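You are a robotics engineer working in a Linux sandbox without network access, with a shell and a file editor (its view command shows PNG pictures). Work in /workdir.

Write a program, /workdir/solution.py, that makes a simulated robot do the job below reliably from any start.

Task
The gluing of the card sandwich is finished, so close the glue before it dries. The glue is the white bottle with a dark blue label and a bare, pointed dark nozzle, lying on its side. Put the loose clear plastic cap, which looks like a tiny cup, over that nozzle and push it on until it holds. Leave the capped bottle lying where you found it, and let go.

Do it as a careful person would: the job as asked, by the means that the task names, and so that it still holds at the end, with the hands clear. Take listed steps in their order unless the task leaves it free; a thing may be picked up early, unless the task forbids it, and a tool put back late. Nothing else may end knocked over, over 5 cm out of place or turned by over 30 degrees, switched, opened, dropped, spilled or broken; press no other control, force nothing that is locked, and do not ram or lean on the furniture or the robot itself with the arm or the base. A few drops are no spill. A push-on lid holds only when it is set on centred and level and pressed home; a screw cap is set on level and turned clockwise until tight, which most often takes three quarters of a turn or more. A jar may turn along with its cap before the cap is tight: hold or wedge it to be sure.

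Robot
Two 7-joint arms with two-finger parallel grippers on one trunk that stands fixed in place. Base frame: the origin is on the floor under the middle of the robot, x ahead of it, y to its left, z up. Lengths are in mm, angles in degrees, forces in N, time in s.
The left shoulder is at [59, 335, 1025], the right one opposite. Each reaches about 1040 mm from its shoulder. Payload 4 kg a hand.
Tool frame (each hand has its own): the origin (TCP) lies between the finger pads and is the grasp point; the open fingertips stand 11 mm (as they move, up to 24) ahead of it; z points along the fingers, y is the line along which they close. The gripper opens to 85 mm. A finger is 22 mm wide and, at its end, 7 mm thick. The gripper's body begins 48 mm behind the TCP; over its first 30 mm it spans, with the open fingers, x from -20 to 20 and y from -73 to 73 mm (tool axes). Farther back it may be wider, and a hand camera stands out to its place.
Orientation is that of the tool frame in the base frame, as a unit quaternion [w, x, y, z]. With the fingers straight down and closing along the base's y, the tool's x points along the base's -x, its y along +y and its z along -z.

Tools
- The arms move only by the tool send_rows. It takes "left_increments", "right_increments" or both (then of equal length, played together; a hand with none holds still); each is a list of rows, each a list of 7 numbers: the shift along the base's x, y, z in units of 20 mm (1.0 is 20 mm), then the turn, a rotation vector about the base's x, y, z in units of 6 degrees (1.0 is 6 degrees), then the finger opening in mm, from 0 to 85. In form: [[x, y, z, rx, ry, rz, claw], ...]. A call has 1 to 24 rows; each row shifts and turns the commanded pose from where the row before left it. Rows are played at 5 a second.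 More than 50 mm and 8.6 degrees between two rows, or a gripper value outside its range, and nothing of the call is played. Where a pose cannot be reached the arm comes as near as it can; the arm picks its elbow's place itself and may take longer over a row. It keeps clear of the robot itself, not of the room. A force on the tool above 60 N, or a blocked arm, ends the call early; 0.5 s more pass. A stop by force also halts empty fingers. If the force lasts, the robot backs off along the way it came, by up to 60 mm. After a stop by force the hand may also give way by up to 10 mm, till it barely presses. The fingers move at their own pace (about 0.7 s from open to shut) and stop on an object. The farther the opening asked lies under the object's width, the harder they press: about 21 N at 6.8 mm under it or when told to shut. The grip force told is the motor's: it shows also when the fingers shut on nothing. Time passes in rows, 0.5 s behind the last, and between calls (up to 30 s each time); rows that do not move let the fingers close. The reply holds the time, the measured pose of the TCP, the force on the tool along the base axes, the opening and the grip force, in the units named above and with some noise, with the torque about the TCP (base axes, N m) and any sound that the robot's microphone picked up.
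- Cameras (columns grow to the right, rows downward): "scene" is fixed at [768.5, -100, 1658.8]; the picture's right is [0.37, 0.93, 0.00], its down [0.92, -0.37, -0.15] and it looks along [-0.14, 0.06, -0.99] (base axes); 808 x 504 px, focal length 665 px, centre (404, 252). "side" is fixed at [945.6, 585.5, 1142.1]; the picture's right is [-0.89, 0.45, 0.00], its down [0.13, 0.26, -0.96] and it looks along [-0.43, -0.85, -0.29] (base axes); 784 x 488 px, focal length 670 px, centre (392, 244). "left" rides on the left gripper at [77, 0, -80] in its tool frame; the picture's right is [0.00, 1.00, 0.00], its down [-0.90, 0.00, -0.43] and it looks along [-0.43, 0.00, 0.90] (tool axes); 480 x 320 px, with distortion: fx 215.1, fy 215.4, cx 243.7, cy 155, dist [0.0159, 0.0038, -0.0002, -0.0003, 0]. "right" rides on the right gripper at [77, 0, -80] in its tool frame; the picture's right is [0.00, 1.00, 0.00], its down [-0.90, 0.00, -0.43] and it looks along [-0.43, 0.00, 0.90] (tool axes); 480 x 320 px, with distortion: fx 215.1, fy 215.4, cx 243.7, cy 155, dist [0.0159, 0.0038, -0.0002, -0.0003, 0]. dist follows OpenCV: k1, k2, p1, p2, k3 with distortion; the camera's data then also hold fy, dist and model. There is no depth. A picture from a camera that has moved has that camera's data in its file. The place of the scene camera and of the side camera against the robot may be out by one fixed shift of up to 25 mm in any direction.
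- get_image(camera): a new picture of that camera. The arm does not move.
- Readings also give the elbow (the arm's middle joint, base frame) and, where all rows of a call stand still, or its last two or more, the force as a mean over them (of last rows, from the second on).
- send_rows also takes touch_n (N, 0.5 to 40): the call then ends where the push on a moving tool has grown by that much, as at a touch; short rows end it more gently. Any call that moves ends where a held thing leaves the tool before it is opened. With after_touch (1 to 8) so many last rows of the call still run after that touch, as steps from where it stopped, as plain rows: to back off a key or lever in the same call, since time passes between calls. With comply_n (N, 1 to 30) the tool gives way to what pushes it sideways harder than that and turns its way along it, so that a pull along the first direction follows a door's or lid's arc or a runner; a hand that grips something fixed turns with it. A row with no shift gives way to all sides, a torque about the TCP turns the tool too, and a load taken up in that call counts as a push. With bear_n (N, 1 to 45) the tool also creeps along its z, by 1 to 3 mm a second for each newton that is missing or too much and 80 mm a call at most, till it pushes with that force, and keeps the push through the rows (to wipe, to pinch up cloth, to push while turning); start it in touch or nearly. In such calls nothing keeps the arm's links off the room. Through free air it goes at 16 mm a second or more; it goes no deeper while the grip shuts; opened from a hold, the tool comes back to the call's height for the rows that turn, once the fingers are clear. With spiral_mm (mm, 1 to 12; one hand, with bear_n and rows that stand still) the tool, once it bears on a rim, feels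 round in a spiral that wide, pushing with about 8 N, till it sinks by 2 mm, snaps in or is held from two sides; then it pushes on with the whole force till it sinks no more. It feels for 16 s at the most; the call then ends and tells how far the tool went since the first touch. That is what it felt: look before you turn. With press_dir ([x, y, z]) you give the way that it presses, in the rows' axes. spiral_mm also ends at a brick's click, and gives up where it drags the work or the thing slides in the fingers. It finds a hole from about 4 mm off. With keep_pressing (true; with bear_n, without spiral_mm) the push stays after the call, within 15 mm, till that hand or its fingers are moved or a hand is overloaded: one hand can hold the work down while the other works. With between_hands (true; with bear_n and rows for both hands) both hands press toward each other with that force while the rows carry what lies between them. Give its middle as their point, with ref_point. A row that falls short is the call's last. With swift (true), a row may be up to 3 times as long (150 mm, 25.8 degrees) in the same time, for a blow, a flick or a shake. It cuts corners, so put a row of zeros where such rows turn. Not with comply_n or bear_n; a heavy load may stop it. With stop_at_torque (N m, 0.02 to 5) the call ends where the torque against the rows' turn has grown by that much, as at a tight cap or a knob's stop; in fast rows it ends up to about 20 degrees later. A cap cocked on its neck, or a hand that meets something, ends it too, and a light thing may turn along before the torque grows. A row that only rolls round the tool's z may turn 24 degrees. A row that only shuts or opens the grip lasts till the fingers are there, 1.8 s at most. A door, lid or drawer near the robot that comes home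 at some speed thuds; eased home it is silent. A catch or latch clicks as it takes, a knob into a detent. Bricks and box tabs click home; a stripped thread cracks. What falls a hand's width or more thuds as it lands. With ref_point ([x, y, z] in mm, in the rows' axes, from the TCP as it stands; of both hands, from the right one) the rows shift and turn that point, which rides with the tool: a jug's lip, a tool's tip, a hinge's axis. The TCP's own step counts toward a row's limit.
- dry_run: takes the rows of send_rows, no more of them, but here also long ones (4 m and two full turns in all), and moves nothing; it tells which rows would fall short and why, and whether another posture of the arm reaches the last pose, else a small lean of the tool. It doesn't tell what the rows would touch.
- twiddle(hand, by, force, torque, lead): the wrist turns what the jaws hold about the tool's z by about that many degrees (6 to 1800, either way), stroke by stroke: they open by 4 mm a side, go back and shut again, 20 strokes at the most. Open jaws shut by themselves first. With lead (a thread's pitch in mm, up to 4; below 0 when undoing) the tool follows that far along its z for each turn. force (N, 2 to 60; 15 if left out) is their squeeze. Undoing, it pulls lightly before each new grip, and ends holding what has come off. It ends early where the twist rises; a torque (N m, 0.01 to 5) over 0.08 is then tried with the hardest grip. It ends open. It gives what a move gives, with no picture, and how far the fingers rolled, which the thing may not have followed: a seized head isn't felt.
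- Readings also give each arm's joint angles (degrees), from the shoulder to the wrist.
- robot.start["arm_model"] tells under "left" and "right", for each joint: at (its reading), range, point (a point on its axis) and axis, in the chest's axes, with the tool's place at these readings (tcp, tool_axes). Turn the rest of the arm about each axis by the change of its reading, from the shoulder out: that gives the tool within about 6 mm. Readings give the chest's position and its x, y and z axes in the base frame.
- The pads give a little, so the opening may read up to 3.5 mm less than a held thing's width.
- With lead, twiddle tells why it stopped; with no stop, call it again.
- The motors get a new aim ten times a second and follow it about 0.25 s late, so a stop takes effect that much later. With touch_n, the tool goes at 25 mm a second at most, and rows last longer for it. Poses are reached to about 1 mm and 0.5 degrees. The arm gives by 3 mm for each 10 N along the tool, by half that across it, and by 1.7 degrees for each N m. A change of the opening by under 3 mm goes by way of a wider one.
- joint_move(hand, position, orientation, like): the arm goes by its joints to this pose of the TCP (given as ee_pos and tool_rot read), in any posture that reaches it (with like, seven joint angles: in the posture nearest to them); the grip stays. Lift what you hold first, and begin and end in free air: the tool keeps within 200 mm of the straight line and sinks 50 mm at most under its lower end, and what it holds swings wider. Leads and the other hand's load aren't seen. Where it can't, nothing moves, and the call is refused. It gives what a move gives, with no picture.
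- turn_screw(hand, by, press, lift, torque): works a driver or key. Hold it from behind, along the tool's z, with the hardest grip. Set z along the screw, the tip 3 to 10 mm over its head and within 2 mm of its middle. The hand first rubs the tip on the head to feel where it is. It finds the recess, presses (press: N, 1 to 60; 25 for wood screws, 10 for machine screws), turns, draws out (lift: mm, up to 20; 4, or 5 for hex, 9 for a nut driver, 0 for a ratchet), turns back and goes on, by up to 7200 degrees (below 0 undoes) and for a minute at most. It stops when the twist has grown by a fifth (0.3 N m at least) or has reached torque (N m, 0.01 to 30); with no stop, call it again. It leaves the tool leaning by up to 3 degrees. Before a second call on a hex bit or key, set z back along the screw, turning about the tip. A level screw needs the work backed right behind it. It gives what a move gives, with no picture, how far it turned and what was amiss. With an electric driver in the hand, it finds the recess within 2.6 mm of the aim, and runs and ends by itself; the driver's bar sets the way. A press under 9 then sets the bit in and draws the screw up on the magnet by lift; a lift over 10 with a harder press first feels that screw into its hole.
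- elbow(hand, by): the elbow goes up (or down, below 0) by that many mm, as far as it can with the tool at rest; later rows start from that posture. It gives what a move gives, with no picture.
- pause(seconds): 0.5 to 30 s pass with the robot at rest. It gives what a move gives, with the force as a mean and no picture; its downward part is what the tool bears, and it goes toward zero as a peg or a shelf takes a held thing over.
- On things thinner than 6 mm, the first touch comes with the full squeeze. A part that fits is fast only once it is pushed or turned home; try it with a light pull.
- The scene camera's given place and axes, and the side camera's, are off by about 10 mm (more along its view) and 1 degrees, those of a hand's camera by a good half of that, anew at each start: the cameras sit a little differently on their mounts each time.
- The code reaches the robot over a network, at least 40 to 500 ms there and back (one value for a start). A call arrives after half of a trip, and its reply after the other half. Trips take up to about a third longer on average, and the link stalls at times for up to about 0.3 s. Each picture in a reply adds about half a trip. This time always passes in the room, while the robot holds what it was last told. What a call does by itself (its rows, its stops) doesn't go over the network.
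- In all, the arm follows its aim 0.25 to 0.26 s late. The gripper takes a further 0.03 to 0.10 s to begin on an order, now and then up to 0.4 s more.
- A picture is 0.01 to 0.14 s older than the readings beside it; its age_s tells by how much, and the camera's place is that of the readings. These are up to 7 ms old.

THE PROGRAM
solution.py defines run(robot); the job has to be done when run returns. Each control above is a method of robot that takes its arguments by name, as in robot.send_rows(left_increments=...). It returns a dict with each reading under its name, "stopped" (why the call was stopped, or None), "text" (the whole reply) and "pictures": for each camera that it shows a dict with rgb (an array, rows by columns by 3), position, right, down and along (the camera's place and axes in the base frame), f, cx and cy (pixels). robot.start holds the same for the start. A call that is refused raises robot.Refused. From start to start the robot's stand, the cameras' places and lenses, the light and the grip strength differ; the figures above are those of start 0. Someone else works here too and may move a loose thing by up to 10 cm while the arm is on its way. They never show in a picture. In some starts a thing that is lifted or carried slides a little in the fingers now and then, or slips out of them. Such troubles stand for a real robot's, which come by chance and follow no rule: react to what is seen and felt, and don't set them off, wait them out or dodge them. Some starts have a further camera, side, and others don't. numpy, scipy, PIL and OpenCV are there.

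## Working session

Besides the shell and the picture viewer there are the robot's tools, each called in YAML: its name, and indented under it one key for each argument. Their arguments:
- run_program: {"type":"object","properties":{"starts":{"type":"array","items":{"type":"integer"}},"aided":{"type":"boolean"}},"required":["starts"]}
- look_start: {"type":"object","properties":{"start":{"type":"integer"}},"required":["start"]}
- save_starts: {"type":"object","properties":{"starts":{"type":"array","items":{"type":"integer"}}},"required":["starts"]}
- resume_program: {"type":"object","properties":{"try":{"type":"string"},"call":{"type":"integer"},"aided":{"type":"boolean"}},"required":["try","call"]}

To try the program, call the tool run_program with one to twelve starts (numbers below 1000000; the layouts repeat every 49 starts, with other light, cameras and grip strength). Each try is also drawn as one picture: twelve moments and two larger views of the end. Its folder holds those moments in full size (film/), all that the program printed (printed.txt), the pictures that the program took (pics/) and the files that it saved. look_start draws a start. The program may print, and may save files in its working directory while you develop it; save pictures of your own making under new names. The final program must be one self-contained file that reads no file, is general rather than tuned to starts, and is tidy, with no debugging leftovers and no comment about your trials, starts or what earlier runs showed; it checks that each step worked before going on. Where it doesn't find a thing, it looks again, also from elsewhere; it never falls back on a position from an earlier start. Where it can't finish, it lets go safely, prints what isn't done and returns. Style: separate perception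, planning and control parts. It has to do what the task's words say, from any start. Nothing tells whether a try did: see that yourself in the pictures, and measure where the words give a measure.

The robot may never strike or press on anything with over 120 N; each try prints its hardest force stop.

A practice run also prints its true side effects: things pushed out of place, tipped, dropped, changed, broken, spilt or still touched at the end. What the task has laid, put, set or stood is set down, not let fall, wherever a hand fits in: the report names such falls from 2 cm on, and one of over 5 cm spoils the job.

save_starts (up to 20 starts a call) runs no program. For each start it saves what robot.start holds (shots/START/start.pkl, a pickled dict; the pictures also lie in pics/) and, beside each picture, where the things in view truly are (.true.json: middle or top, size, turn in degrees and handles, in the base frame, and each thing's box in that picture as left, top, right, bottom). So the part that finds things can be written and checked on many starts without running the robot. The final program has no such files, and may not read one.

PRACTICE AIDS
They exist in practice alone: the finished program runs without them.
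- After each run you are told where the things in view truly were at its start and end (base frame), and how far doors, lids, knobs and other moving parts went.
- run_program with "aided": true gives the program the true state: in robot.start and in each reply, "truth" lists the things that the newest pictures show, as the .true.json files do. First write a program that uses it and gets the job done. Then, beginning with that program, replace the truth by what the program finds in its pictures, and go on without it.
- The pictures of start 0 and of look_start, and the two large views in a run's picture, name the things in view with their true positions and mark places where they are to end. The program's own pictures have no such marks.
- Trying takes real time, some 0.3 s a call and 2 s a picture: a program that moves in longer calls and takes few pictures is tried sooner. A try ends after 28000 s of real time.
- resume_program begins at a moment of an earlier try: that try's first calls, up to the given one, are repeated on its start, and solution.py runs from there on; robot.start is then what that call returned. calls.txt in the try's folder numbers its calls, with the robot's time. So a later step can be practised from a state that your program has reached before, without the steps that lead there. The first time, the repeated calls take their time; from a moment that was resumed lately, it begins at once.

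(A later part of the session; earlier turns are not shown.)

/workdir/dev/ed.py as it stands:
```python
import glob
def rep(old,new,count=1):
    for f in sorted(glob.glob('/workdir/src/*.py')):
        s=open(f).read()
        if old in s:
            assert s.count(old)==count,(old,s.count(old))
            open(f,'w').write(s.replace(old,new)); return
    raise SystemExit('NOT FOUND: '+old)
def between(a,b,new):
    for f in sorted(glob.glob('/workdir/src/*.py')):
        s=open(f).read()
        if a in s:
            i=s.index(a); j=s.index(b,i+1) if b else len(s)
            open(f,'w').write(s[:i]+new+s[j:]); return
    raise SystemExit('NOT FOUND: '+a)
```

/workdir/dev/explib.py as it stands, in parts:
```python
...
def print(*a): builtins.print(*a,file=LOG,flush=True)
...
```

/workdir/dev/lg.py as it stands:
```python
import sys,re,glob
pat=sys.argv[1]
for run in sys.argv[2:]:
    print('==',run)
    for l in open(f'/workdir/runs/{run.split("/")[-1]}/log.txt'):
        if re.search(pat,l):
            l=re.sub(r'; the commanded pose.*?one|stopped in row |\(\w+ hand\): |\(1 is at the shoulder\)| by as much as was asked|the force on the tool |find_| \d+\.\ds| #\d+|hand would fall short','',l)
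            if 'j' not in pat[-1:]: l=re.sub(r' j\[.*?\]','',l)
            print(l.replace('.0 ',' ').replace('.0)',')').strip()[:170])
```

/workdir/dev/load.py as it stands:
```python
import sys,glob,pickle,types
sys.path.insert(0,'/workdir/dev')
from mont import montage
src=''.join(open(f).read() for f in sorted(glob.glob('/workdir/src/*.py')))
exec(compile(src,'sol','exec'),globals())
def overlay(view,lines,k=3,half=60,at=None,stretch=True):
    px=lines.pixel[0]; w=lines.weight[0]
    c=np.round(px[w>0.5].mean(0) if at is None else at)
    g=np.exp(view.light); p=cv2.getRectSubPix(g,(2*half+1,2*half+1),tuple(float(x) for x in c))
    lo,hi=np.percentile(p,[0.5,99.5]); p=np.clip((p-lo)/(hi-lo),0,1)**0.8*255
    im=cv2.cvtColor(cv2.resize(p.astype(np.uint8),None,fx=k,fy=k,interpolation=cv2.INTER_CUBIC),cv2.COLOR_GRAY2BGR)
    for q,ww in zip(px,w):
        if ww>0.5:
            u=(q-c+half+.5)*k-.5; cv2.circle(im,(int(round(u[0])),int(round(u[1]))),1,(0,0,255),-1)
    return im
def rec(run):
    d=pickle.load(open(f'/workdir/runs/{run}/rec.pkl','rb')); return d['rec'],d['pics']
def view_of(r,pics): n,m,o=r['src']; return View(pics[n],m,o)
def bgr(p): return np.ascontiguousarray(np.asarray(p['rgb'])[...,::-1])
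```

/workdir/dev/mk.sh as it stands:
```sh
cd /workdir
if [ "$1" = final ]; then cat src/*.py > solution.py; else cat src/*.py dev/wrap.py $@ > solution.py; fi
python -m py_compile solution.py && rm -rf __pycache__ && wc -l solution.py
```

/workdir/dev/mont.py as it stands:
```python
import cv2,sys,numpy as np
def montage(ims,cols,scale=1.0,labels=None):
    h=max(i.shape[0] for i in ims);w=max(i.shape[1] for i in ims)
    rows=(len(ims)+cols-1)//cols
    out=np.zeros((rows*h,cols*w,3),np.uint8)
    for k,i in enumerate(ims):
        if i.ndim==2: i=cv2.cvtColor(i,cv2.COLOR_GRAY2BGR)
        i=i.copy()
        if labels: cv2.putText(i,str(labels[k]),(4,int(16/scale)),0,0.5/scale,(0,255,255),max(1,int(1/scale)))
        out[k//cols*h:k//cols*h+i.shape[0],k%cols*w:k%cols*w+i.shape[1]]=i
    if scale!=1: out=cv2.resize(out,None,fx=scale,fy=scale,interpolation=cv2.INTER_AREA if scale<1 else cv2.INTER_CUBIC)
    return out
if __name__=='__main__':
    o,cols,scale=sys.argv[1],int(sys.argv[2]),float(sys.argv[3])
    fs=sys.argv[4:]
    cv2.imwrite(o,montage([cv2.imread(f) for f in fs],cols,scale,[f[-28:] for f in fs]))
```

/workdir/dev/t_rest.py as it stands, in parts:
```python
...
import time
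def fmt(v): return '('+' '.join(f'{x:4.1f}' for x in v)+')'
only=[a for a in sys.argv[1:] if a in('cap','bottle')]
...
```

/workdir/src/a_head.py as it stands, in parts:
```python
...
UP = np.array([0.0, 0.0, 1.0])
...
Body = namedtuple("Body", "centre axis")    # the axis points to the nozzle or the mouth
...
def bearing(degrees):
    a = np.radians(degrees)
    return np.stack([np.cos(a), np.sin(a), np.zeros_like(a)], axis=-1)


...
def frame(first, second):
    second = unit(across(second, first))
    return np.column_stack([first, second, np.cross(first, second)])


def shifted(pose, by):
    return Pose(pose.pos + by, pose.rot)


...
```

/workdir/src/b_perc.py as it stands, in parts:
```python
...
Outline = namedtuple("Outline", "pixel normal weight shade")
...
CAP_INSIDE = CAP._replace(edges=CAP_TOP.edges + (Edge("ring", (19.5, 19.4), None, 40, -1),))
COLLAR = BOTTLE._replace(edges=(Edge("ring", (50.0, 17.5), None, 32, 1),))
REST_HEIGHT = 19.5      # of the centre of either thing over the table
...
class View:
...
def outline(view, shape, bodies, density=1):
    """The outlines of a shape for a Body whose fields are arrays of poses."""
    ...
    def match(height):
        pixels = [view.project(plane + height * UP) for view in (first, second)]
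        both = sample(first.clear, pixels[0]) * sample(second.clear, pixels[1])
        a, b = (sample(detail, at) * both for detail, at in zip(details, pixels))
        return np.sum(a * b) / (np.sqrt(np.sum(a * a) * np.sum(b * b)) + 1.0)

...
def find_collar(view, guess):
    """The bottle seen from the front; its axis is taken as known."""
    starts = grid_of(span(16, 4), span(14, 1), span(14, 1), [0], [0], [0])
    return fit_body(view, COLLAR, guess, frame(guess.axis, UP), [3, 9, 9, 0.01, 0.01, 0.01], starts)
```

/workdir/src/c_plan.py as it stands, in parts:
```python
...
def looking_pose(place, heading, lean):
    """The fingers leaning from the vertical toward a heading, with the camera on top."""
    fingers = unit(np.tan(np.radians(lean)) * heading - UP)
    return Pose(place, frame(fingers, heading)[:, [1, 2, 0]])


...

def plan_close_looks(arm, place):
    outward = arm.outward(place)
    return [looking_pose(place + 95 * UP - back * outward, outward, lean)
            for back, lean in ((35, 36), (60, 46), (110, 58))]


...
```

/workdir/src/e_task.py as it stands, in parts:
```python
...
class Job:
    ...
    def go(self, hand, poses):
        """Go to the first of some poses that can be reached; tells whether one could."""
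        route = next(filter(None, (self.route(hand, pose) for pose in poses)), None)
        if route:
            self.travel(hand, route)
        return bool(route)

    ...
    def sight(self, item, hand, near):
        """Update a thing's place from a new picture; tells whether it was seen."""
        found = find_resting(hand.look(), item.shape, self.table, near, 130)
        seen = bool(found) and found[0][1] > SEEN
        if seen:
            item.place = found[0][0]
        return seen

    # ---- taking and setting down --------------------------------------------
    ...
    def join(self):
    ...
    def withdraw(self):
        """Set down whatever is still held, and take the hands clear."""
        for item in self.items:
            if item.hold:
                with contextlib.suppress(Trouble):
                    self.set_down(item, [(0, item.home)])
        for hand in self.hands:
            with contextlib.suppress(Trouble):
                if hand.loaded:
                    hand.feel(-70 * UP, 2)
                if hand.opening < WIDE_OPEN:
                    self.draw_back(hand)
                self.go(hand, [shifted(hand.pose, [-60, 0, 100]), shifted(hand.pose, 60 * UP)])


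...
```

```bash
cd /workdir && python dev/lg.py 'press_home|slide_on|!!|held thing|find_table' 011_start{1,2,3,5,7,8} | sed -E 's/ask32 w[0-9.]+ g[0-9.]+ //'; python dev/lg.py 'resting|take |!!|held_' 011_start8 | sed -n '5,60p' | cut -c1-130
```

```text
== 011_start1
9 table 756.6 0.90
53 t120 join>slide_on L n22 (744 -73 812.7) F(0.1 1.5 -0.8) og4.1 2.5 18 changed; the commanded pose now lies on the row's line, as far along as the tool 
55 t125 join>press_home L n12 (747.2 -91.5 810.2) F(0.3 0.2 0.8) og19.5 13 9 changed; the commanded pose now lies on the row's line, as far along as the t
56 t127 join>press_home L n17 (746.8 -88.7 809.9) F(0 -1.1 -1.6) og19.1 3 4 changed; the commanded pose now lies on the row's line, as far along as the tool
== 011_start2
9 table 763.4 0.78
45 t97 join>slide_on L n22 (780.6 33.7 819.3) F(-0.5 0 -0.2) og6.2 2.5 17 changed; the commanded pose now lies on the row's line, as far along as the to
47 t101 join>press_home L n12 (785.9 14.6 815.3) F(1.5 -0.3 -1.8) og17 13 10 changed; the commanded pose now lies on the row's line, as far along as the t
48 t102 join>press_home L n17 (783.5 16.4 816.8) F(0.4 0.5 -0.8) og16.6 3 5 changed; the commanded pose now lies on the row's line, as far along as the 
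== 011_start3
10 table 762.6 0.54
80 t126 join>slide_on L n22 (806.7 -78.6 820.1) F(0.1 1.1 -0.5) og6 2.5 18 changed; the commanded pose now lies on the row's line, as far along as the t
82 t130 join>press_home L n12 (810.2 -98.3 817.1) F(0.1 0.3 -0.6) og21.2 13 10 changed; the commanded pose now lies on the row's line, as far along as t
83 t132 join>press_home L n17 (809.9 -96.3 817.2) F(-0.3 0.1 0) og20.7 3 5 changed; the commanded pose now lies on the row's line, as far along as the t
== 011_start5
9 table 755.5 0.81
47 t93 join>slide_on L n22 (780.5 -22.7 811.6) F(0.6 -0.1 -0.9) og5.1 2.5 17 changed; the commanded pose now lies on the row's line, as far along as the
49 t97 join>press_home L n12 (786.5 -41.3 807) F(0.1 0.5 -1.3) og18.6 13 9 changed; the commanded pose now lies on the row's line, as far along as the t
50 t99 join>press_home L n15 (794.2 -61.8 802.9) F(-0.2 0.8 0.2) og18.1 18 10 changed; the commanded pose now lies on the row's line, as far along as th
51 t101 join>press_home L n17 (793.3 -59.5 802.7) F(-0.3 -0.1 0.2) og18 3 4 changed; the commanded pose now lies on the row's line, as far along as the 
== 011_start7
9 table 763.1 0.83
53 t107 join>slide_on L n22 (741.8 -66.8 823.4) F(0.6 0.5 -1.4) og6.2 2.5 18 changed; the commanded pose now lies on the row's line, as far along as the too
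55 t111 join>press_home L n12 (745 -85.2 819.2) F(-0.1 0.1 0.2) og24.5 13 9 changed; the commanded pose now lies on the row's line, as far along as the to
56 t112 join>press_home L n17 (745.3 -83.6 819.2) F(-0.7 -1 -0.4) og23.7 3 4 changed; the commanded pose now lies on the row's line, as far along as the t
69 t137 put_back>set_down R n2 (747.4 -198.1 811.7) F(0.9 -0.7 0.5) ask34 w34.6 g0.2 og0.1  2 the held thing left the tool
!! put_back>set_down the right hand was stopped: 2 the held thing left the tool
!! check_grips the bottle is not between the fingers
== 011_start8
9 table 759 0.68
41 t81 join>bring_together R n24 (794.2 -88.4 810.8) F(0.4 -0.4 0.5) ask37.3 w37.3 g0.2 og29.4  10 the held thing left the tool
!! join>bring_together the right hand was stopped: 10 the held thing left the tool
!! bring_together>check_grips the bottle is not between the fingers
70 t119 join>bring_together R n24 (795.6 -69.8 820.3) F(0.4 0.4 -0.5) ask37.1 w37.1 g0.1 og29.3  21 the held thing left the tool
!! join>bring_together the right hand was stopped: 21 the held thing left the tool
!! bring_together>check_grips the bottle is not between the fingers
114 t178 join>slide_on L n22 (784.6 31 814.7) F(-0.8 0.7 0.9) og5.2 2.5 16 changed; the commanded pose now lies on the row's line, as far along as the t
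116 t183 join>press_home L n12 (791.6 9.4 811.1) F(0.3 -0.4 -1) og17.3 13 10 changed; the commanded pose now lies on the row's line, as far along as the
117 t184 join>press_home L n17 (791.3 12.2 811) F(0.7 -0.6 -0.3) og17 3 5 changed; the commanded pose now lies on the row's line, as far along as the tool
12 resting cap (824 201.5 779.2) h-23 p-90 0.65 next 0.51 0.48 T(820 200 779) y-90 t0
12 resting cap (823.2 197.3 778.7) h150 p0 0.61 next 0.59 0.55 T(820 200 779) y-90 t0
15 resting cap (820.9 200.5 779.4) h78 p-90 0.76 next 0.58 0.37 T(820 200 779) y-90 t0
18 resting cap (820.4 200.6 779.7) h51 p-90 0.78 next 0.48 0.43 T(820 200 779) y-90 t0
19 t53 fetch_cap>take L n3 (773.4 208.3 838.5) F(0.4 -0.4 -1.1) ask64 w64.5 g0 og0.1
20 t57 fetch_cap>take L n18 (813.7 202.4 790.8) F(0.7 0.1 0) ask64 w64.5 g0.1 og0.2 4
21 t59 fetch_cap>take L n3 (813.7 202.3 791.1) F(-0.2 0.2 0.5) ask32 w39.9 g29.2 og0.1
24 resting bottle (790.4 -113.4 779.6) h-115 p0 0.64 next 0.21 0.21 T(791 -113 779) y155 t90
25 t66 fetch_bottle>take R n3 (779.1 -108.7 840.2) F(-0.6 0.1 0.8) ask64 w64.4 g0 og29.4
26 t70 fetch_bottle>take R n15 (794.3 -99.6 794.1) F(-0.1 0.5 0.5) ask64 w64.4 g0.2 og29.6 4
27 t71 fetch_bottle>take R n3 (794.3 -99.7 793.9) F(-0.2 0.1 0.7) ask37.3 w39.3 g5.3 og29
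36 held_cap (762.1 158.4 811.8) h-79 p-31 0.78 slid(0.6 -0.1 0.5) 1 T(762 158 812) y-26 t59
!! join>bring_together the right hand was stopped: 10 the held thing left the tool
!! bring_together>check_grips the bottle is not between the fingers
47 resting bottle (807.9 -108.3 779.1) h-80 p0 0.70 next 0.23 0.19 T(808 -107 779) y-171 t90
50 resting bottle (807.9 -108.2 779.3) h-80 p0 0.56 next 0.25 0.24 T(808 -107 779) y-171 t90
51 t100 fetch_bottle>take R n3 (781.9 -95 843.1) F(0.2 -0.2 -0.1) ask64 w64.3 g0.1 og29.1
52 t104 fetch_bottle>take R n15 (799.3 -93.2 794.3) F(-0.6 -0.2 0.3) ask64 w64.3 g0 og29.4 4
53 t106 fetch_bottle>take R n3 (799 -93.3 795.4) F(-0.2 -0.7 -0.4) ask37.3 w39.5 g4.4 og29
55 t108 fetch_bottle>take R n3 (799 -93.3 795.4) F(0.5 0.1 0.5) ask37.1 w39.5 g5.1 og29.1
63 held_cap (763.6 156.2 809.2) h-80 p-31 0.57 slid(2.9 -0.3 0.3) 0.3 T(763 158 812) y-31 t59
66 held_cap (762.6 158.7 810.6) h-50 p-27 0.81 slid(-0.6 0.2 -0.1) 0.5 T(763 157 811) y-4 t63
!! join>bring_together the right hand was stopped: 21 the held thing left the tool
!! bring_together>check_grips the bottle is not between the fingers
78 resting bottle (825 -67.7 779) h2 p0 0.63 next 0.29 0.25 T(824 -66 779) y-88 t90
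82 resting bottle (825.3 -67.2 779.1) h2 p0 0.58 next 0.31 0.28 T(824 -66 779) y-88 t90
83 t144 fetch_bottle>take R n3 (800.8 -90.6 841.9) F(0.5 -0.1 -0.2) ask64 w64.5 g0.1 og29.3
84 t148 fetch_bottle>take R n15 (806.1 -73.1 795.4) F(0.4 0.2 0.4) ask64 w64.5 g0.1 og29.1 4
85 t149 fetch_bottle>take R n3 (806.2 -73.1 795.5) F(0.1 0.5 0.3) ask37.3 w39.3 g4.3 og29.6
87 t152 fetch_bottle>take R n3 (806.2 -73.1 795.5) F(-0.2 0.9 0.4) ask37.1 w39.3 g4.7 og29.4
89 t154 fetch_bottle>take R n3 (806.2 -73.2 795.5) F(0.6 -0.8 0.2) ask36.9 w39.3 g4.7 og29.6
97 held_cap (763 158.1 810.6) h-80 p-31 0.87 slid(-0 -0 0) 0.3 T(763 157 811) y-26 t59
102 held_bottle (800.6 -35.9 800.2) h100 p8 0.62 slid(-1 -0.3 -0.1) 0.1 T(800 -35 800) y-143 t82
122 held_bottle (806.1 -50.6 797.9) h98 p7 0.63 slid(-0.9 -0 0.6) 0 T(805 -50 798) y-148 t83
134 resting bottle (793.8 -116.7 779.3) h-114 p0 0.67 next 0.33 0.32 T(794 -116 780) y156 t89
```

```bash
cd /workdir && grep -h press_home runs/011_start5/log.txt | cut -c1-12,190-; grep -c snap runs/011*/log.txt; grep held_bottle runs/011_start5/log.txt; PYTHONPATH=dev python - <<'EOF'
from ed import *
rep('''            item.place = found[0][0]
''','''            item.place = found[0][0]
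            self.table += (item.place.centre[2] - REST_HEIGHT - self.table) / 2
''')
rep("self.go(hand, [shifted(hand.pose, [-60, 0, 100]), shifted(hand.pose, 60 * UP)])","self.go(hand, [resting_pose(hand.arm), shifted(hand.pose, 100 * UP)])")
rep('''def plan_close_looks''','''def resting_pose(arm):
    return looking_pose([500, 0, arm.shoulder[2] - 30] + 250 * arm.aside, bearing(0.0), 8)


def plan_close_looks''')
EOF
sed -i 's/; the commanded pose.\*?one|/; the commanded pose.*?(one|the tool \\w+)|/' dev/lg.py; sh dev/mk.sh
```

```text
49 t97 join> was asked; the commanded pose now lies on the row's line, as far along as the tool got  
50 t99 join>s was asked; the commanded pose now lies on the row's line, as far along as the tool got snap 
51 t101 joins was asked; the commanded pose now lies on the row's line, as far along as the tool got  
runs/011_start1/log.txt:1
runs/011_start2/log.txt:1
runs/011_start3/log.txt:1
runs/011_start5/log.txt:1
runs/011_start7/log.txt:1
runs/011_start8/log.txt:1
  37 find_held_bottle 0.2s (798.7 -84.4 797.4) h100 p9 0.44 slid(0.2 -0.2 -0.3) 0.4 T(798.0 -84.0 797.0) y4.0 t82 #37
  57 find_held_bottle 0.2s (809.9 -118.1 790.3) h97 p7 0.45 slid(-0.6 -0.7 0.0) 0.3 T(809.0 -118.0 790.0) y3.0 t84 #57
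1298 solution.py
```

run_program:
  starts: [0,4,6,9,10,11,12,13,14,15,16,17]
  aided: true

```text
start 0: the program ran to its end; ended at 1829 s after 791 calls; force stops 0; side effects: glue bottle/cap tipped; picture: runs/012_start0/film.png
truly, at the start (base frame, mm): glue bottle middle [791.0, -213.0, 779.0], turned 155.0 degrees; clear glue cap middle [820.0, 100.0, 779.0], turned -90.0 degrees
truly, at the end (base frame, mm): glue bottle middle [793.0, -213.0, 779.0], turned 156.0 degrees; clear glue cap middle [815.0, -52.0, 780.0], turned -34.0 degrees
truly, parts that move: inner tile bottom flap turns from 180 (shut) to 0 (open) degrees: 12.1 at the start, 12.1 to 12.1 on the way, 12.1 at the end; inner tile right flap turns from 180 (shut) to 0 (open) degrees: 28.1 at the start, 28.1 to 28.1 on the way, 28.1 at the end; outer tile bottom flap turns from 180 (shut) to 0 (open) degrees: 10.1 at the start, 10.1 to 10.1 on the way, 10.1 at the end; inner tile left flap turns from 180 (shut) to 0 (open) degrees: 16.1 at the start, 16.1 to 16.1 on the way, 16.1 at the end; outer tile right flap turns from 180 (shut) to 0 (open) degrees: 14.1 at the start, 14.1 to 14.1 on the way, 14.1 at the end; outer tile left flap turns from 180 (shut) to 0 (open) degrees: 9.1 at the start, 9.1 to 9.1 on the way, 9.1 at the end; inner tile top flap turns from 180 (shut) to 0 (open) degrees: 34.1 at the start, 34.1 to 34.1 on the way, 34.1 at the end
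Trouble: the bottle is not between the fingers.
Trouble: the cap is not between the fingers.
Trouble: the cap does not lie still.
Trouble: the cap does not lie still.
Trouble: the cap does not lie still.
Trouble: the cap does not lie still.
Trouble: the cap does not lie still.
Trouble: the cap does not lie still.
Trouble: the cap does not lie still.
Trouble: the cap does not lie still.
Trouble: the cap does not lie still.
Trouble: the cap does not lie still.
Trouble: the cap does not lie still.
Trouble: the cap does not lie still.
Not done: the cap is not on the glue bottle.

start 4: the program ran to its end; ended at 175 s after 108 calls; force stops 0; side effects: none; picture: runs/012_start4/film.png
truly, at the start (base frame, mm): glue bottle middle [741.0, -163.0, 779.0], turned 155.0 degrees; clear glue cap middle [770.0, 150.0, 779.0], turned -90.0 degrees
truly, at the end (base frame, mm): glue bottle middle [747.0, -163.0, 780.0], turned 156.0 degrees; clear glue cap middle [725.0, -211.0, 781.0], turned 156.0 degrees
truly, parts that move: inner tile bottom flap turns from 180 (shut) to 0 (open) degrees: 12.1 at the start, 12.1 to 12.1 on the way, 12.1 at the end; inner tile right flap turns from 180 (shut) to 0 (open) degrees: 28.1 at the start, 28.1 to 28.1 on the way, 28.1 at the end; outer tile bottom flap turns from 180 (shut) to 0 (open) degrees: 10.1 at the start, 10.1 to 10.1 on the way, 10.1 at the end; inner tile left flap turns from 180 (shut) to 0 (open) degrees: 16.1 at the start, 16.1 to 16.1 on the way, 16.1 at the end; outer tile right flap turns from 180 (shut) to 0 (open) degrees: 14.1 at the start, 14.1 to 14.1 on the way, 14.1 at the end; inner tile top flap turns from 180 (shut) to 0 (open) degrees: 34.1 at the start, 34.1 to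 34.1 on the way, 34.1 at the end
Trouble: the cap's rim caught on the collar.
Done: the glue is closed and lies where it was found.

start 6: the program ran to its end; ended at 168 s after 76 calls; force stops 0; side effects: none; picture: runs/012_start6/film.png
truly, at the start (base frame, mm): glue bottle middle [791.0, -213.0, 779.0], turned 155.0 degrees; clear glue cap middle [820.0, 100.0, 779.0], turned -90.0 degrees
truly, at the end (base frame, mm): glue bottle middle [794.0, -213.0, 780.0], turned 156.0 degrees; clear glue cap middle [773.0, -262.0, 781.0], turned 157.0 degrees
truly, parts that move: inner tile bottom flap turns from 180 (shut) to 0 (open) degrees: 12.1 at the start, 12.1 to 12.1 on the way, 12.1 at the end; inner tile right flap turns from 180 (shut) to 0 (open) degrees: 28.1 at the start, 28.1 to 28.1 on the way, 28.1 at the end; inner tile left flap turns from 180 (shut) to 0 (open) degrees: 16.1 at the start, 16.1 to 16.1 on the way, 16.1 at the end; outer tile bottom flap turns from 180 (shut) to 0 (open) degrees: 10.1 at the start, 10.1 to 10.1 on the way, 10.1 at the end; outer tile right flap turns from 180 (shut) to 0 (open) degrees: 14.1 at the start, 14.1 to 14.1 on the way, 14.1 at the end; inner tile top flap turns from 180 (shut) to 0 (open) degrees: 34.1 at the start, 34.1 to 34.1 on the way, 34.1 at the end
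Done: the glue is closed and lies where it was found.

start 9: the program ran to its end; ended at 1780 s after 855 calls; force stops 0; side effects: glue bottle/cap tipped; picture: runs/012_start9/film.png
truly, at the start (base frame, mm): glue bottle middle [841.0, -163.0, 779.0], turned 155.0 degrees; clear glue cap middle [870.0, 150.0, 779.0], turned -90.0 degrees
truly, at the end (base frame, mm): glue bottle middle [853.0, -167.0, 779.0], turned 164.0 degrees; clear glue cap middle [865.0, 152.0, 780.0], turned 18.0 degrees
truly, parts that move: inner tile bottom flap turns from 180 (shut) to 0 (open) degrees: 12.1 at the start, 12.1 to 12.1 on the way, 12.1 at the end; inner tile right flap turns from 180 (shut) to 0 (open) degrees: 28.1 at the start, 28.1 to 28.1 on the way, 28.1 at the end; inner tile left flap turns from 180 (shut) to 0 (open) degrees: 16.1 at the start, 16.1 to 16.1 on the way, 16.1 at the end; outer tile bottom flap turns from 180 (shut) to 0 (open) degrees: 10.1 at the start, 10.1 to 10.1 on the way, 10.1 at the end; outer tile right flap turns from 180 (shut) to 0 (open) degrees: 14.1 at the start, 14.1 to 14.1 on the way, 14.1 at the end; inner tile top flap turns from 180 (shut) to 0 (open) degrees: 34.1 at the start, 34.1 to 34.1 on the way, 34.1 at the end; outer tile left flap turns from 180 (shut) to 0 (open) degrees: 9.1 at the start, 9.1 to 9.1 on the way, 9.1 at the end; outer tile top flap turns from 180 (shut) to 0 (open) degrees: 30.1 at the start, 30.1 to 30.1 on the way, 30.1 at the end
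Trouble: the cap is not between the fingers.
Trouble: the cap does not lie still.
Trouble: the cap does not lie still.
Trouble: the cap does not lie still.
Trouble: the cap does not lie still.
Trouble: the cap does not lie still.
Trouble: the cap does not lie still.
Trouble: the cap does not lie still.
Trouble: the cap does not lie still.
Trouble: the cap does not lie still.
Trouble: the cap does not lie still.
Trouble: the cap does not lie still.
Trouble: the cap does not lie still.
Trouble: the cap does not lie still.
Not done: the cap is not on the glue bottle.

start 10: the program ran to its end; ended at 253 s after 170 calls; force stops 0; side effects: none; picture: runs/012_start10/film.png
truly, at the start (base frame, mm): glue bottle middle [741.0, -163.0, 779.0], turned 155.0 degrees
truly, at the end (base frame, mm): glue bottle middle [743.0, -161.0, 780.0], turned 155.0 degrees; clear glue cap middle [721.0, -209.0, 781.0], turned 155.0 degrees
truly, parts that move: inner tile bottom flap turns from 180 (shut) to 0 (open) degrees: 12.1 at the start, 12.1 to 12.1 on the way, 12.1 at the end; inner tile right flap turns from 180 (shut) to 0 (open) degrees: 28.1 at the start, 28.1 to 28.1 on the way, 28.1 at the end; inner tile left flap turns from 180 (shut) to 0 (open) degrees: 16.1 at the start, 16.1 to 16.1 on the way, 16.1 at the end; outer tile bottom flap turns from 180 (shut) to 0 (open) degrees: 10.1 at the start, 10.1 to 10.1 on the way, 10.1 at the end; outer tile right flap turns from 180 (shut) to 0 (open) degrees: 14.1 at the start, 14.1 to 14.1 on the way, 14.1 at the end; inner tile top flap turns from 180 (shut) to 0 (open) degrees: 34.1 at the start, 34.1 to 34.1 on the way, 34.1 at the end; outer tile left flap turns from 180 (shut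) to 0 (open) degrees: 9.1 at the start, 9.1 to 9.1 on the way, 9.1 at the end
Trouble: the cap's rim caught on the collar.
Trouble: the cap's rim caught on the collar.
Trouble: the cap's rim caught on the collar.
Trouble: the cap's rim caught on the collar.
Done: the glue is closed and lies where it was found.

start 11: the program ran to its end; ended at 158 s after 81 calls; force stops 0; side effects: none; picture: runs/012_start11/film.png
truly, at the start (base frame, mm): glue bottle middle [791.0, -163.0, 779.0], turned 155.0 degrees; clear glue cap middle [820.0, 150.0, 779.0], turned -90.0 degrees
truly, at the end (base frame, mm): glue bottle middle [789.0, -164.0, 780.0], turned 156.0 degrees; clear glue cap middle [767.0, -212.0, 781.0], turned 156.0 degrees
truly, parts that move: inner tile bottom flap turns from 180 (shut) to 0 (open) degrees: 12.1 at the start, 12.1 to 12.1 on the way, 12.1 at the end; inner tile right flap turns from 180 (shut) to 0 (open) degrees: 28.1 at the start, 28.1 to 28.1 on the way, 28.1 at the end; outer tile bottom flap turns from 180 (shut) to 0 (open) degrees: 10.1 at the start, 10.1 to 10.1 on the way, 10.1 at the end; inner tile left flap turns from 180 (shut) to 0 (open) degrees: 16.1 at the start, 16.1 to 16.1 on the way, 16.1 at the end; outer tile right flap turns from 180 (shut) to 0 (open) degrees: 14.1 at the start, 14.1 to 14.1 on the way, 14.1 at the end; inner tile top flap turns from 180 (shut) to 0 (open) degrees: 34.1 at the start, 34.1 to 34.1 on the way, 34.1 at the end
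Done: the glue is closed and lies where it was found.

start 12: the program ran to its end; ended at 332 s after 206 calls; force stops 0; side effects: glue bottle was pushed out of place; picture: runs/012_start12/film.png
truly, at the start (base frame, mm): glue bottle middle [791.0, -213.0, 779.0], turned 155.0 degrees; clear glue cap middle [820.0, 100.0, 779.0], turned -90.0 degrees
truly, at the end (base frame, mm): glue bottle middle [863.0, -114.0, 780.0], turned 154.0 degrees
truly, parts that move: inner tile bottom flap turns from 180 (shut) to 0 (open) degrees: 12.1 at the start, 12.1 to 12.1 on the way, 12.1 at the end; inner tile right flap turns from 180 (shut) to 0 (open) degrees: 28.1 at the start, 28.1 to 28.1 on the way, 28.1 at the end; outer tile bottom flap turns from 180 (shut) to 0 (open) degrees: 10.1 at the start, 10.1 to 10.1 on the way, 10.1 at the end; inner tile left flap turns from 180 (shut) to 0 (open) degrees: 16.1 at the start, 16.1 to 16.1 on the way, 16.1 at the end; outer tile right flap turns from 180 (shut) to 0 (open) degrees: 14.1 at the start, 14.1 to 14.1 on the way, 14.1 at the end; inner tile top flap turns from 180 (shut) to 0 (open) degrees: 34.1 at the start, 34.1 to 34.1 on the way, 34.1 at the end
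Trouble: the bottle is not between the fingers.
Trouble: the bottle is not between the fingers.
Trouble: the bottle is not between the fingers.
Trouble: the bottle is not between the fingers.
Trouble: the bottle cannot be set down as it is held.
Trouble: the bottle cannot be set down as it is held.
Trouble: the bottle cannot be set down as it is held.
Trouble: the bottle cannot be set down as it is held.
Trouble: the bottle cannot be set down as it is held.
Trouble: the bottle cannot be set down as it is held.
Trouble: the bottle cannot be set down as it is held.
Trouble: the bottle cannot be set down as it is held.
Trouble: the bottle cannot be set down as it is held.
Trouble: the bottle cannot be set down as it is held.
Not done: the capped bottle was not seen lying where it was found.

start 13: the program ran to its end; ended at 153 s after 75 calls; force stops 0; side effects: none; picture: runs/012_start13/film.png
truly, at the start (base frame, mm): glue bottle middle [741.0, -213.0, 779.0], turned 155.0 degrees; clear glue cap middle [770.0, 100.0, 779.0], turned -90.0 degrees; printed box card middle [943.0, -270.0, 762.0], turned -108.0 degrees
truly, at the end (base frame, mm): glue bottle middle [738.0, -210.0, 780.0], turned 156.0 degrees; clear glue cap middle [716.0, -259.0, 781.0], turned 156.0 degrees
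truly, parts that move: inner tile bottom flap turns from 180 (shut) to 0 (open) degrees: 12.1 at the start, 12.1 to 12.1 on the way, 12.1 at the end; inner tile right flap turns from 180 (shut) to 0 (open) degrees: 28.1 at the start, 28.1 to 28.1 on the way, 28.1 at the end; outer tile bottom flap turns from 180 (shut) to 0 (open) degrees: 10.1 at the start, 10.1 to 10.1 on the way, 10.1 at the end; inner tile left flap turns from 180 (shut) to 0 (open) degrees: 16.1 at the start, 16.1 to 16.1 on the way, 16.1 at the end; outer tile right flap turns from 180 (shut) to 0 (open) degrees: 14.1 at the start, 14.1 to 14.1 on the way, 14.1 at the end; inner tile top flap turns from 180 (shut) to 0 (open) degrees: 34.1 at the start, 34.1 to 34.1 on the way, 34.1 at the end
Done: the glue is closed and lies where it was found.

start 14: the program ran to its end; ended at 241 s after 168 calls; force stops 0; side effects: none; picture: runs/012_start14/film.png
truly, at the start (base frame, mm): glue bottle middle [791.0, -113.0, 779.0], turned 155.0 degrees; clear glue cap middle [820.0, 200.0, 779.0], turned -90.0 degrees
truly, at the end (base frame, mm): glue bottle middle [793.0, -113.0, 780.0], turned 156.0 degrees; clear glue cap middle [771.0, -162.0, 781.0], turned 156.0 degrees
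truly, parts that move: inner tile bottom flap turns from 180 (shut) to 0 (open) degrees: 12.1 at the start, 12.1 to 12.1 on the way, 12.1 at the end; inner tile right flap turns from 180 (shut) to 0 (open) degrees: 28.1 at the start, 28.1 to 28.1 on the way, 28.1 at the end; inner tile left flap turns from 180 (shut) to 0 (open) degrees: 16.1 at the start, 16.1 to 16.1 on the way, 16.1 at the end; outer tile bottom flap turns from 180 (shut) to 0 (open) degrees: 10.1 at the start, 10.1 to 10.1 on the way, 10.1 at the end; outer tile right flap turns from 180 (shut) to 0 (open) degrees: 14.1 at the start, 14.1 to 14.1 on the way, 14.1 at the end; inner tile top flap turns from 180 (shut) to 0 (open) degrees: 34.1 at the start, 34.1 to 34.1 on the way, 34.1 at the end
Trouble: the cap's rim caught on the collar.
Trouble: the cap's rim caught on the collar.
Trouble: the cap's rim caught on the collar.
Done: the glue is closed and lies where it was found.

start 15: the program ran to its end; ended at 176 s after 100 calls; force stops 0; side effects: glue bottle was pushed out of place; picture: runs/012_start15/film.png
truly, at the start (base frame, mm): glue bottle middle [841.0, -163.0, 779.0], turned 155.0 degrees; clear glue cap middle [870.0, 150.0, 779.0], turned -90.0 degrees
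truly, at the end (base frame, mm): glue bottle middle [955.0, -64.0, 780.0], turned 166.0 degrees; clear glue cap middle [869.0, 151.0, 779.0], turned -86.0 degrees
truly, parts that move: inner tile bottom flap turns from 180 (shut) to 0 (open) degrees: 12.1 at the start, 12.1 to 12.1 on the way, 12.1 at the end; inner tile right flap turns from 180 (shut) to 0 (open) degrees: 28.1 at the start, 28.1 to 28.1 on the way, 28.1 at the end; inner tile left flap turns from 180 (shut) to 0 (open) degrees: 16.1 at the start, 16.1 to 16.1 on the way, 16.1 at the end; outer tile bottom flap turns from 180 (shut) to 0 (open) degrees: 10.1 at the start, 10.1 to 10.1 on the way, 10.1 at the end; outer tile right flap turns from 180 (shut) to 0 (open) degrees: 14.1 at the start, 14.1 to 14.1 on the way, 14.1 at the end; inner tile top flap turns from 180 (shut) to 0 (open) degrees: 34.1 at the start, 34.1 to 34.1 on the way, 34.1 at the end; outer tile left flap turns from 180 (shut) to 0 (open) degrees: 9.1 at the start, 9.1 to 9.1 on the way, 9.1 at the end
Trouble: the bottle is not between the fingers.
Trouble: the bottle cannot be reached.
Trouble: the bottle cannot be reached.
Trouble: the bottle cannot be reached.
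Trouble: the bottle cannot be reached.
Trouble: the bottle cannot be reached.
Trouble: the bottle cannot be reached.
Trouble: the bottle cannot be reached.
Trouble: the bottle cannot be reached.
Trouble: the bottle cannot be reached.
Trouble: the bottle cannot be reached.
Trouble: the bottle cannot be reached.
Trouble: the bottle cannot be reached.
Trouble: the bottle cannot be reached.
Not done: the cap is not on the glue bottle.

start 16: the program ran to its end; ended at 214 s after 117 calls; force stops 0; side effects: none; picture: runs/012_start16/film.png
truly, at the start (base frame, mm): glue bottle middle [741.0, -163.0, 779.0], turned 155.0 degrees; clear glue cap middle [770.0, 150.0, 779.0], turned -90.0 degrees
truly, at the end (base frame, mm): glue bottle middle [745.0, -162.0, 780.0], turned 155.0 degrees; clear glue cap middle [723.0, -210.0, 781.0], turned 155.0 degrees
truly, parts that move: inner tile bottom flap turns from 180 (shut) to 0 (open) degrees: 12.1 at the start, 12.1 to 12.1 on the way, 12.1 at the end; inner tile right flap turns from 180 (shut) to 0 (open) degrees: 28.1 at the start, 28.1 to 28.1 on the way, 28.1 at the end; inner tile left flap turns from 180 (shut) to 0 (open) degrees: 16.1 at the start, 16.1 to 16.1 on the way, 16.1 at the end; outer tile bottom flap turns from 180 (shut) to 0 (open) degrees: 10.1 at the start, 10.1 to 10.1 on the way, 10.1 at the end; outer tile right flap turns from 180 (shut) to 0 (open) degrees: 14.1 at the start, 14.1 to 14.1 on the way, 14.1 at the end; inner tile top flap turns from 180 (shut) to 0 (open) degrees: 34.1 at the start, 34.1 to 34.1 on the way, 34.1 at the end
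Trouble: the cap's rim caught on the collar.
Trouble: the cap's rim caught on the collar.
Trouble: the cap's rim caught on the collar.
Done: the glue is closed and lies where it was found.

start 17: the program ran to its end; ended at 244 s after 103 calls; force stops 0; side effects: none; picture: runs/012_start17/film.png
truly, at the start (base frame, mm): glue bottle middle [791.0, -163.0, 779.0], turned 155.0 degrees; clear glue cap middle [820.0, 150.0, 779.0], turned -90.0 degrees
truly, at the end (base frame, mm): glue bottle middle [785.0, -162.0, 780.0], turned 155.0 degrees; clear glue cap middle [763.0, -211.0, 781.0], turned 155.0 degrees
truly, parts that move: inner tile bottom flap turns from 180 (shut) to 0 (open) degrees: 12.1 at the start, 12.1 to 12.1 on the way, 12.1 at the end; inner tile right flap turns from 180 (shut) to 0 (open) degrees: 28.1 at the start, 28.1 to 28.1 on the way, 28.1 at the end; inner tile left flap turns from 180 (shut) to 0 (open) degrees: 16.1 at the start, 16.1 to 16.1 on the way, 16.1 at the end; outer tile bottom flap turns from 180 (shut) to 0 (open) degrees: 10.1 at the start, 10.1 to 10.1 on the way, 10.1 at the end; outer tile right flap turns from 180 (shut) to 0 (open) degrees: 14.1 at the start, 14.1 to 14.1 on the way, 14.1 at the end; inner tile top flap turns from 180 (shut) to 0 (open) degrees: 34.1 at the start, 34.1 to 34.1 on the way, 34.1 at the end
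Done: the glue is closed and lies where it was found.
```

```bash
cd /workdir && sed -i 's/\[:170\]/[:190]/' dev/lg.py; for s in 10 14 16; do python dev/lg.py 'collar|slide_on L|held_|meetings' 012_start$s | grep -v '!!' | sed -E 's/ask32 w[0-9.]+ g[0-9.]+ //' | awk '/collar/{last=$0;next} /slide_on/{print last} {print}' | head -11; done; python dev/lg.py 'slide_on L' 012_start{10,14,16,4} | awk '{printf "%s:%s ", $1, $(NF-1)}'
```

```text
== 012_start10
28 plan_meetings 0.8 (747.3 -84.5 802.9) h100 p8 zb(0.4 0.1 -0.9) zc(0.6 -0.6 -0.6)
36 held_cap (716.8 107.9 812) h-80 p-29 0.64 slid(0.1 -0.4 -1.5) 1.8 T(716 108 813) y-26 t60
39 held_cap (714.5 108.3 812.4) h-50 p-26 0.71 slid(-0.2 -0 -1.5) 0.5 T(714 109 812) y3 t64
46 held_bottle (748.1 -81.6 803.2) h100 p9 0.41 slid(1.5 -0 0.2) 0.6 T(749 -82 803) y5 t82
53 collar (749.9 -83.8 802.2) h100 p9 0.71 moved(-0.3 0 0.1) T(749 -82 803) y5 t82 C(736 -6 815) y5 t82
54 t108 join>slide_on L n22 (730.3 -5 821.9) F(-0.2 0 0) og4.8 2.5 8 changed
55 plan_meetings 0.7 (747.3 -84.5 802.9) h100 p8 zb(0.4 0.1 -0.9) zc(0.6 -0.6 -0.5)
60 held_cap (714.1 101.2 809.3) h-82 p-31 0.44 slid(6.7 0 0.6) 1.3 T(713 108 813) y-27 t59
63 held_cap (713.2 107.5 812.2) h-50 p-27 0.66 slid(0.1 -0 0.1) 0.2 T(713 108 813) y2 t64
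66 held_cap (714.5 108.1 812.7) h-105 p-26 0.80 slid(0.2 -0.2 -0) 0.7 T(714 109 814) y-36 t63
== 012_start14
41 plan_meetings 1.4 (798.4 -35.2 802.5) h100 p8 zb(0.4 -0.1 -0.9) zc(0.6 -0.6 -0.5)
49 held_cap (765.8 160.1 813.7) h-80 p-31 0.74 slid(-1.3 0 -0.7) 0.2 T(765 159 814) y-26 t59
56 held_bottle (798.2 -36.1 802.3) h100 p8 0.39 slid(-0.4 -0.1 -0.1) 0.2 T(797 -35 802) y4 t82
69 collar (798.6 -34.7 801.5) h99 p8 0.72 moved(0 -0 -0.3) T(797 -35 802) y4 t82 C(785 42 814) y2 t82
70 t120 join>slide_on L n22 (779.7 35 816) F(-0.6 -0.4 -0.2) og6.4 2.5 12 changed
71 plan_meetings 1.3 (798.4 -35.2 802.5) h100 p8 zb(0.4 -0.1 -0.9) zc(0.6 -0.6 -0.5)
76 held_cap (765.7 159 814) h-80 p-32 0.57 slid(0.1 0.4 0.1) 1.1 T(765 158 814) y-26 t59
79 held_cap (765.1 157.1 810.1) h-50 p-27 0.62 slid(0.3 -0.1 -0) 0.3 T(764 156 811) y-3 t63
82 held_cap (764.8 160.1 812.5) h-105 p-27 0.81 slid(-0.1 0 -0) 0.2 T(764 159 813) y-39 t63
85 held_bottle (798 -35.6 802.8) h100 p9 0.38 slid(0.2 0.4 0.2) 0.8 T(797 -35 803) y4 t82
== 012_start16
28 plan_meetings 0.8 (748 -84.4 802.8) h100 p8 zb(0.4 0.1 -0.9) zc(0.6 -0.6 -0.6)
33 held_cap (715.9 106.1 810.9) h-80 p-31 0.76 slid(2 -0.1 0) 0.2 T(715 106 811) y-28 t59
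37 held_bottle (747.3 -84.6 802.4) h100 p8 0.50 slid(-0.3 -0.1 -0.6) 0.3 T(748 -84 802) y6 t82
44 collar (749.3 -85.2 800.9) h100 p8 0.73 moved(0.4 -0.2 -0.1) T(748 -84 802) y6 t82 C(735 -7 812) y4 t83
45 t107 join>slide_on L n22 (730.5 -4.8 816.7) F(-0.5 1.6 -0.6) og6.1 2.5 9 changed
46 plan_meetings 0.8 (748 -84.4 802.8) h100 p8 zb(0.4 0.1 -0.9) zc(0.6 -0.6 -0.6)
51 held_cap (716.1 108.6 812.5) h-80 p-31 0.73 slid(0 -0 -0) 0 T(715 109 813) y-28 t59
54 held_bottle (746.6 -83.4 803.5) h100 p8 0.52 slid(1.2 0.5 0.2) 0.1 T(747 -83 804) y6 t83
59 collar (748.5 -84.7 802.7) h100 p8 0.73 moved(0 0.5 -0.4) T(747 -83 804) y6 t83 C(734 -6 814) y4 t82
60 t125 join>slide_on L n22 (728.7 -4 818.8) F(-0.2 -0.1 -0.2) og6 2.5 8 changed
==:== 54:8 79:8 102:8 123:9 144:17 ==:== 70:12 93:9 116:8 140:16 ==:== 45:9 60:8 77:9 94:15 ==:== 52:10 80:17 
```

```bash
cd /workdir && cat > dev/t_rim.py <<'EOF'
from load import *
import re
ims=[];lab=[]
def fmt(v): return '('+' '.join(f'{x:4.1f}' for x in v)+')'
for run in sys.argv[1:]:
    run=run.split('/')[-1]
    R,P=rec(run); L=open(f'runs/{run}/log.txt').read().split('\n')
    prev=None
    for l in L:
        m=re.match(r'(\d+) t\d+ (\S+) L n\d+ \((.*?)\)',l)
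        if not m: continue
        pos=np.array(m[3].split(),float)
        if m[2].endswith('slide_on'):
            n=int(m[1])-1
            rs=[r for r in R if r['src'][0]==n]
            if not rs: continue
            v=view_of(rs[0],P); cap=Body(*rs[0]['args'][0]); b,sc=find_collar(v,Body(*rs[1]['args'][0]))
            ax=frame(-b.axis,UP); d=(pos-prev)@ax
            miss=(cap.centre+19.5*cap.axis-b.centre-53*b.axis)@ax
            T=rs[1]['truth']; tm=(np.subtract(T['cap']['centre'],T['bottle']['centre']))@ax
            ok=d[0]+miss[0]>9.7
            print(run[-7:],n,'ok ' if ok else 'RIM','miss',fmt(miss),'true',fmt(tm+[72.5,0,0]),'moved',fmt(d),'eye',fmt((v.eye-cap.centre)@ax))
            Ls=Outline(*(np.concatenate(f,axis=1) for f in zip(outline(v,CAP_INSIDE,cap),outline(v,COLLAR,b))))
            if not ok: ims.append(overlay(v,Ls,k=4,half=46)); lab.append(run[-7:]+f' {n} '+('ok' if ok else 'RIM'))
        prev=pos
if ims: cv2.imwrite('v/m.png',montage(ims[::2][:4],4,1,lab[::2][:4]))
EOF
python dev/t_rim.py 012_start{4,10,14,16,6,11,13,17,12} 011_start{1,2,3,5,7,8}
```

```text
_start4 51 RIM miss (-6.1  0.3  0.2) true (-7.5  1.4 -0.1) moved (10.4 -0.3 -0.6) eye (-128.8  6.8  3.1)
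_start4 79 ok  miss (-7.1 -0.1 -0.1) true (-7.5 -0.6 -0.0) moved (22.9  0.0 -0.3) eye (-128.9  5.6  3.0)
start10 53 RIM miss (-6.5  0.2 -0.2) true (-5.5  0.1 -0.6) moved ( 7.8 -0.0 -1.0) eye (-114.6  1.1 -4.4)
start10 78 RIM miss (-7.0  0.3  0.1) true (-6.5  1.4 -0.3) moved ( 8.7 -0.4 -0.4) eye (-114.8  3.2 -4.7)
start10 101 RIM miss (-7.1  0.1 -0.0) true (-6.4 -0.3 -0.6) moved ( 8.9  0.4 -0.8) eye (-114.9  2.6 -4.1)
start10 122 RIM miss (-8.1  0.5  0.1) true (-7.3  0.6 -0.4) moved (10.5  0.9 -0.7) eye (-115.0  3.2 -4.4)
start10 143 ok  miss (-7.6  0.3 -0.3) true (-6.4  0.1 -0.5) moved (22.3  0.5  0.3) eye (-115.1  2.4 -3.6)
start14 69 RIM miss (-7.4  0.9 -0.3) true (-6.3  1.3 -0.9) moved (16.1 -1.7  0.2) eye (-113.9 -6.5  1.0)
start14 92 RIM miss (-6.5  0.1 -0.0) true (-5.4 -0.5 -0.6) moved ( 8.8  0.3 -0.7) eye (-113.8 -6.7  0.6)
start14 115 RIM miss (-6.7  0.1  0.2) true (-6.5 -1.1 -0.7) moved ( 8.8 -0.2 -1.2) eye (-113.9 -6.6  0.8)
start14 139 ok  miss (-6.4 -0.1  0.4) true (-6.0 -1.1  0.3) moved (22.4  0.2  0.4) eye (-114.3 -7.0 -0.3)
start16 44 RIM miss (-7.1 -0.2 -0.0) true (-6.2 -0.6 -0.1) moved ( 9.4 -0.5 -0.3) eye (-120.8 -1.0  1.0)
start16 59 RIM miss (-7.6 -0.1 -0.4) true (-6.2 -0.7 -0.2) moved ( 9.3 -1.0  0.4) eye (-120.8 -0.1  1.0)
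start16 76 RIM miss (-6.8  0.0 -0.1) true (-6.4  0.2 -0.3) moved ( 9.1  0.1 -0.4) eye (-120.8  0.0  1.1)
start16 93 ok  miss (-5.6  0.4  0.1) true (-4.4  0.4 -0.1) moved (20.7  0.4 -0.1) eye (-125.2  0.5  2.8)
_start6 49 ok  miss (-7.3  0.2  0.2) true (-5.4  1.4  0.2) moved (21.5 -0.1 -0.1) eye (-137.6 -0.3  5.6)
start11 54 ok  miss (-6.5  0.0  0.2) true (-7.2  0.2 -0.7) moved (24.3 -0.3  0.8) eye (-120.3  3.2  2.5)
start13 50 ok  miss (-6.9 -0.3  0.0) true (-8.3  0.0  0.6) moved (24.3  0.2 -0.5) eye (-123.3  5.3  3.9)
start17 74 ok  miss (-7.0  0.3 -0.0) true (-6.5  0.1 -0.6) moved (24.0 -1.1 -0.1) eye (-125.2  0.4 -7.0)
start12 88 ok  miss (-6.3 -0.3  0.1) true (-5.3  0.1  0.4) moved (21.9 -0.0 -0.3) eye (-134.2  2.4 -0.9)
_start1 52 ok  miss (-6.8  0.5  0.1) true (-6.4  0.3 -0.5) moved (23.3 -0.5 -0.3) eye (-124.3 -0.1  3.6)
_start2 44 ok  miss (-7.2  0.2  0.1) true (-6.5  0.7  0.2) moved (22.5  0.0 -0.4) eye (-120.3  2.2 -3.9)
_start3 79 ok  miss (-6.9 -0.1 -0.8) true (-7.1 -1.1 -0.4) moved (23.4  0.1 -0.3) eye (-116.1  1.0 -2.8)
_start5 46 ok  miss (-6.7 -0.4 -0.0) true (-6.7  0.1  0.0) moved (22.2  0.4 -0.3) eye (-113.8 -2.2  1.2)
_start7 52 ok  miss (-7.1  0.0  0.2) true (-7.4  0.1  0.1) moved (23.8  0.4 -0.3) eye (-131.1  4.5 -0.7)
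_start8 113 ok  miss (-7.0 -0.0 -0.4) true (-6.4 -0.3 -0.3) moved (21.7 -0.2 -0.1) eye (-108.0  3.6 -3.3)
```

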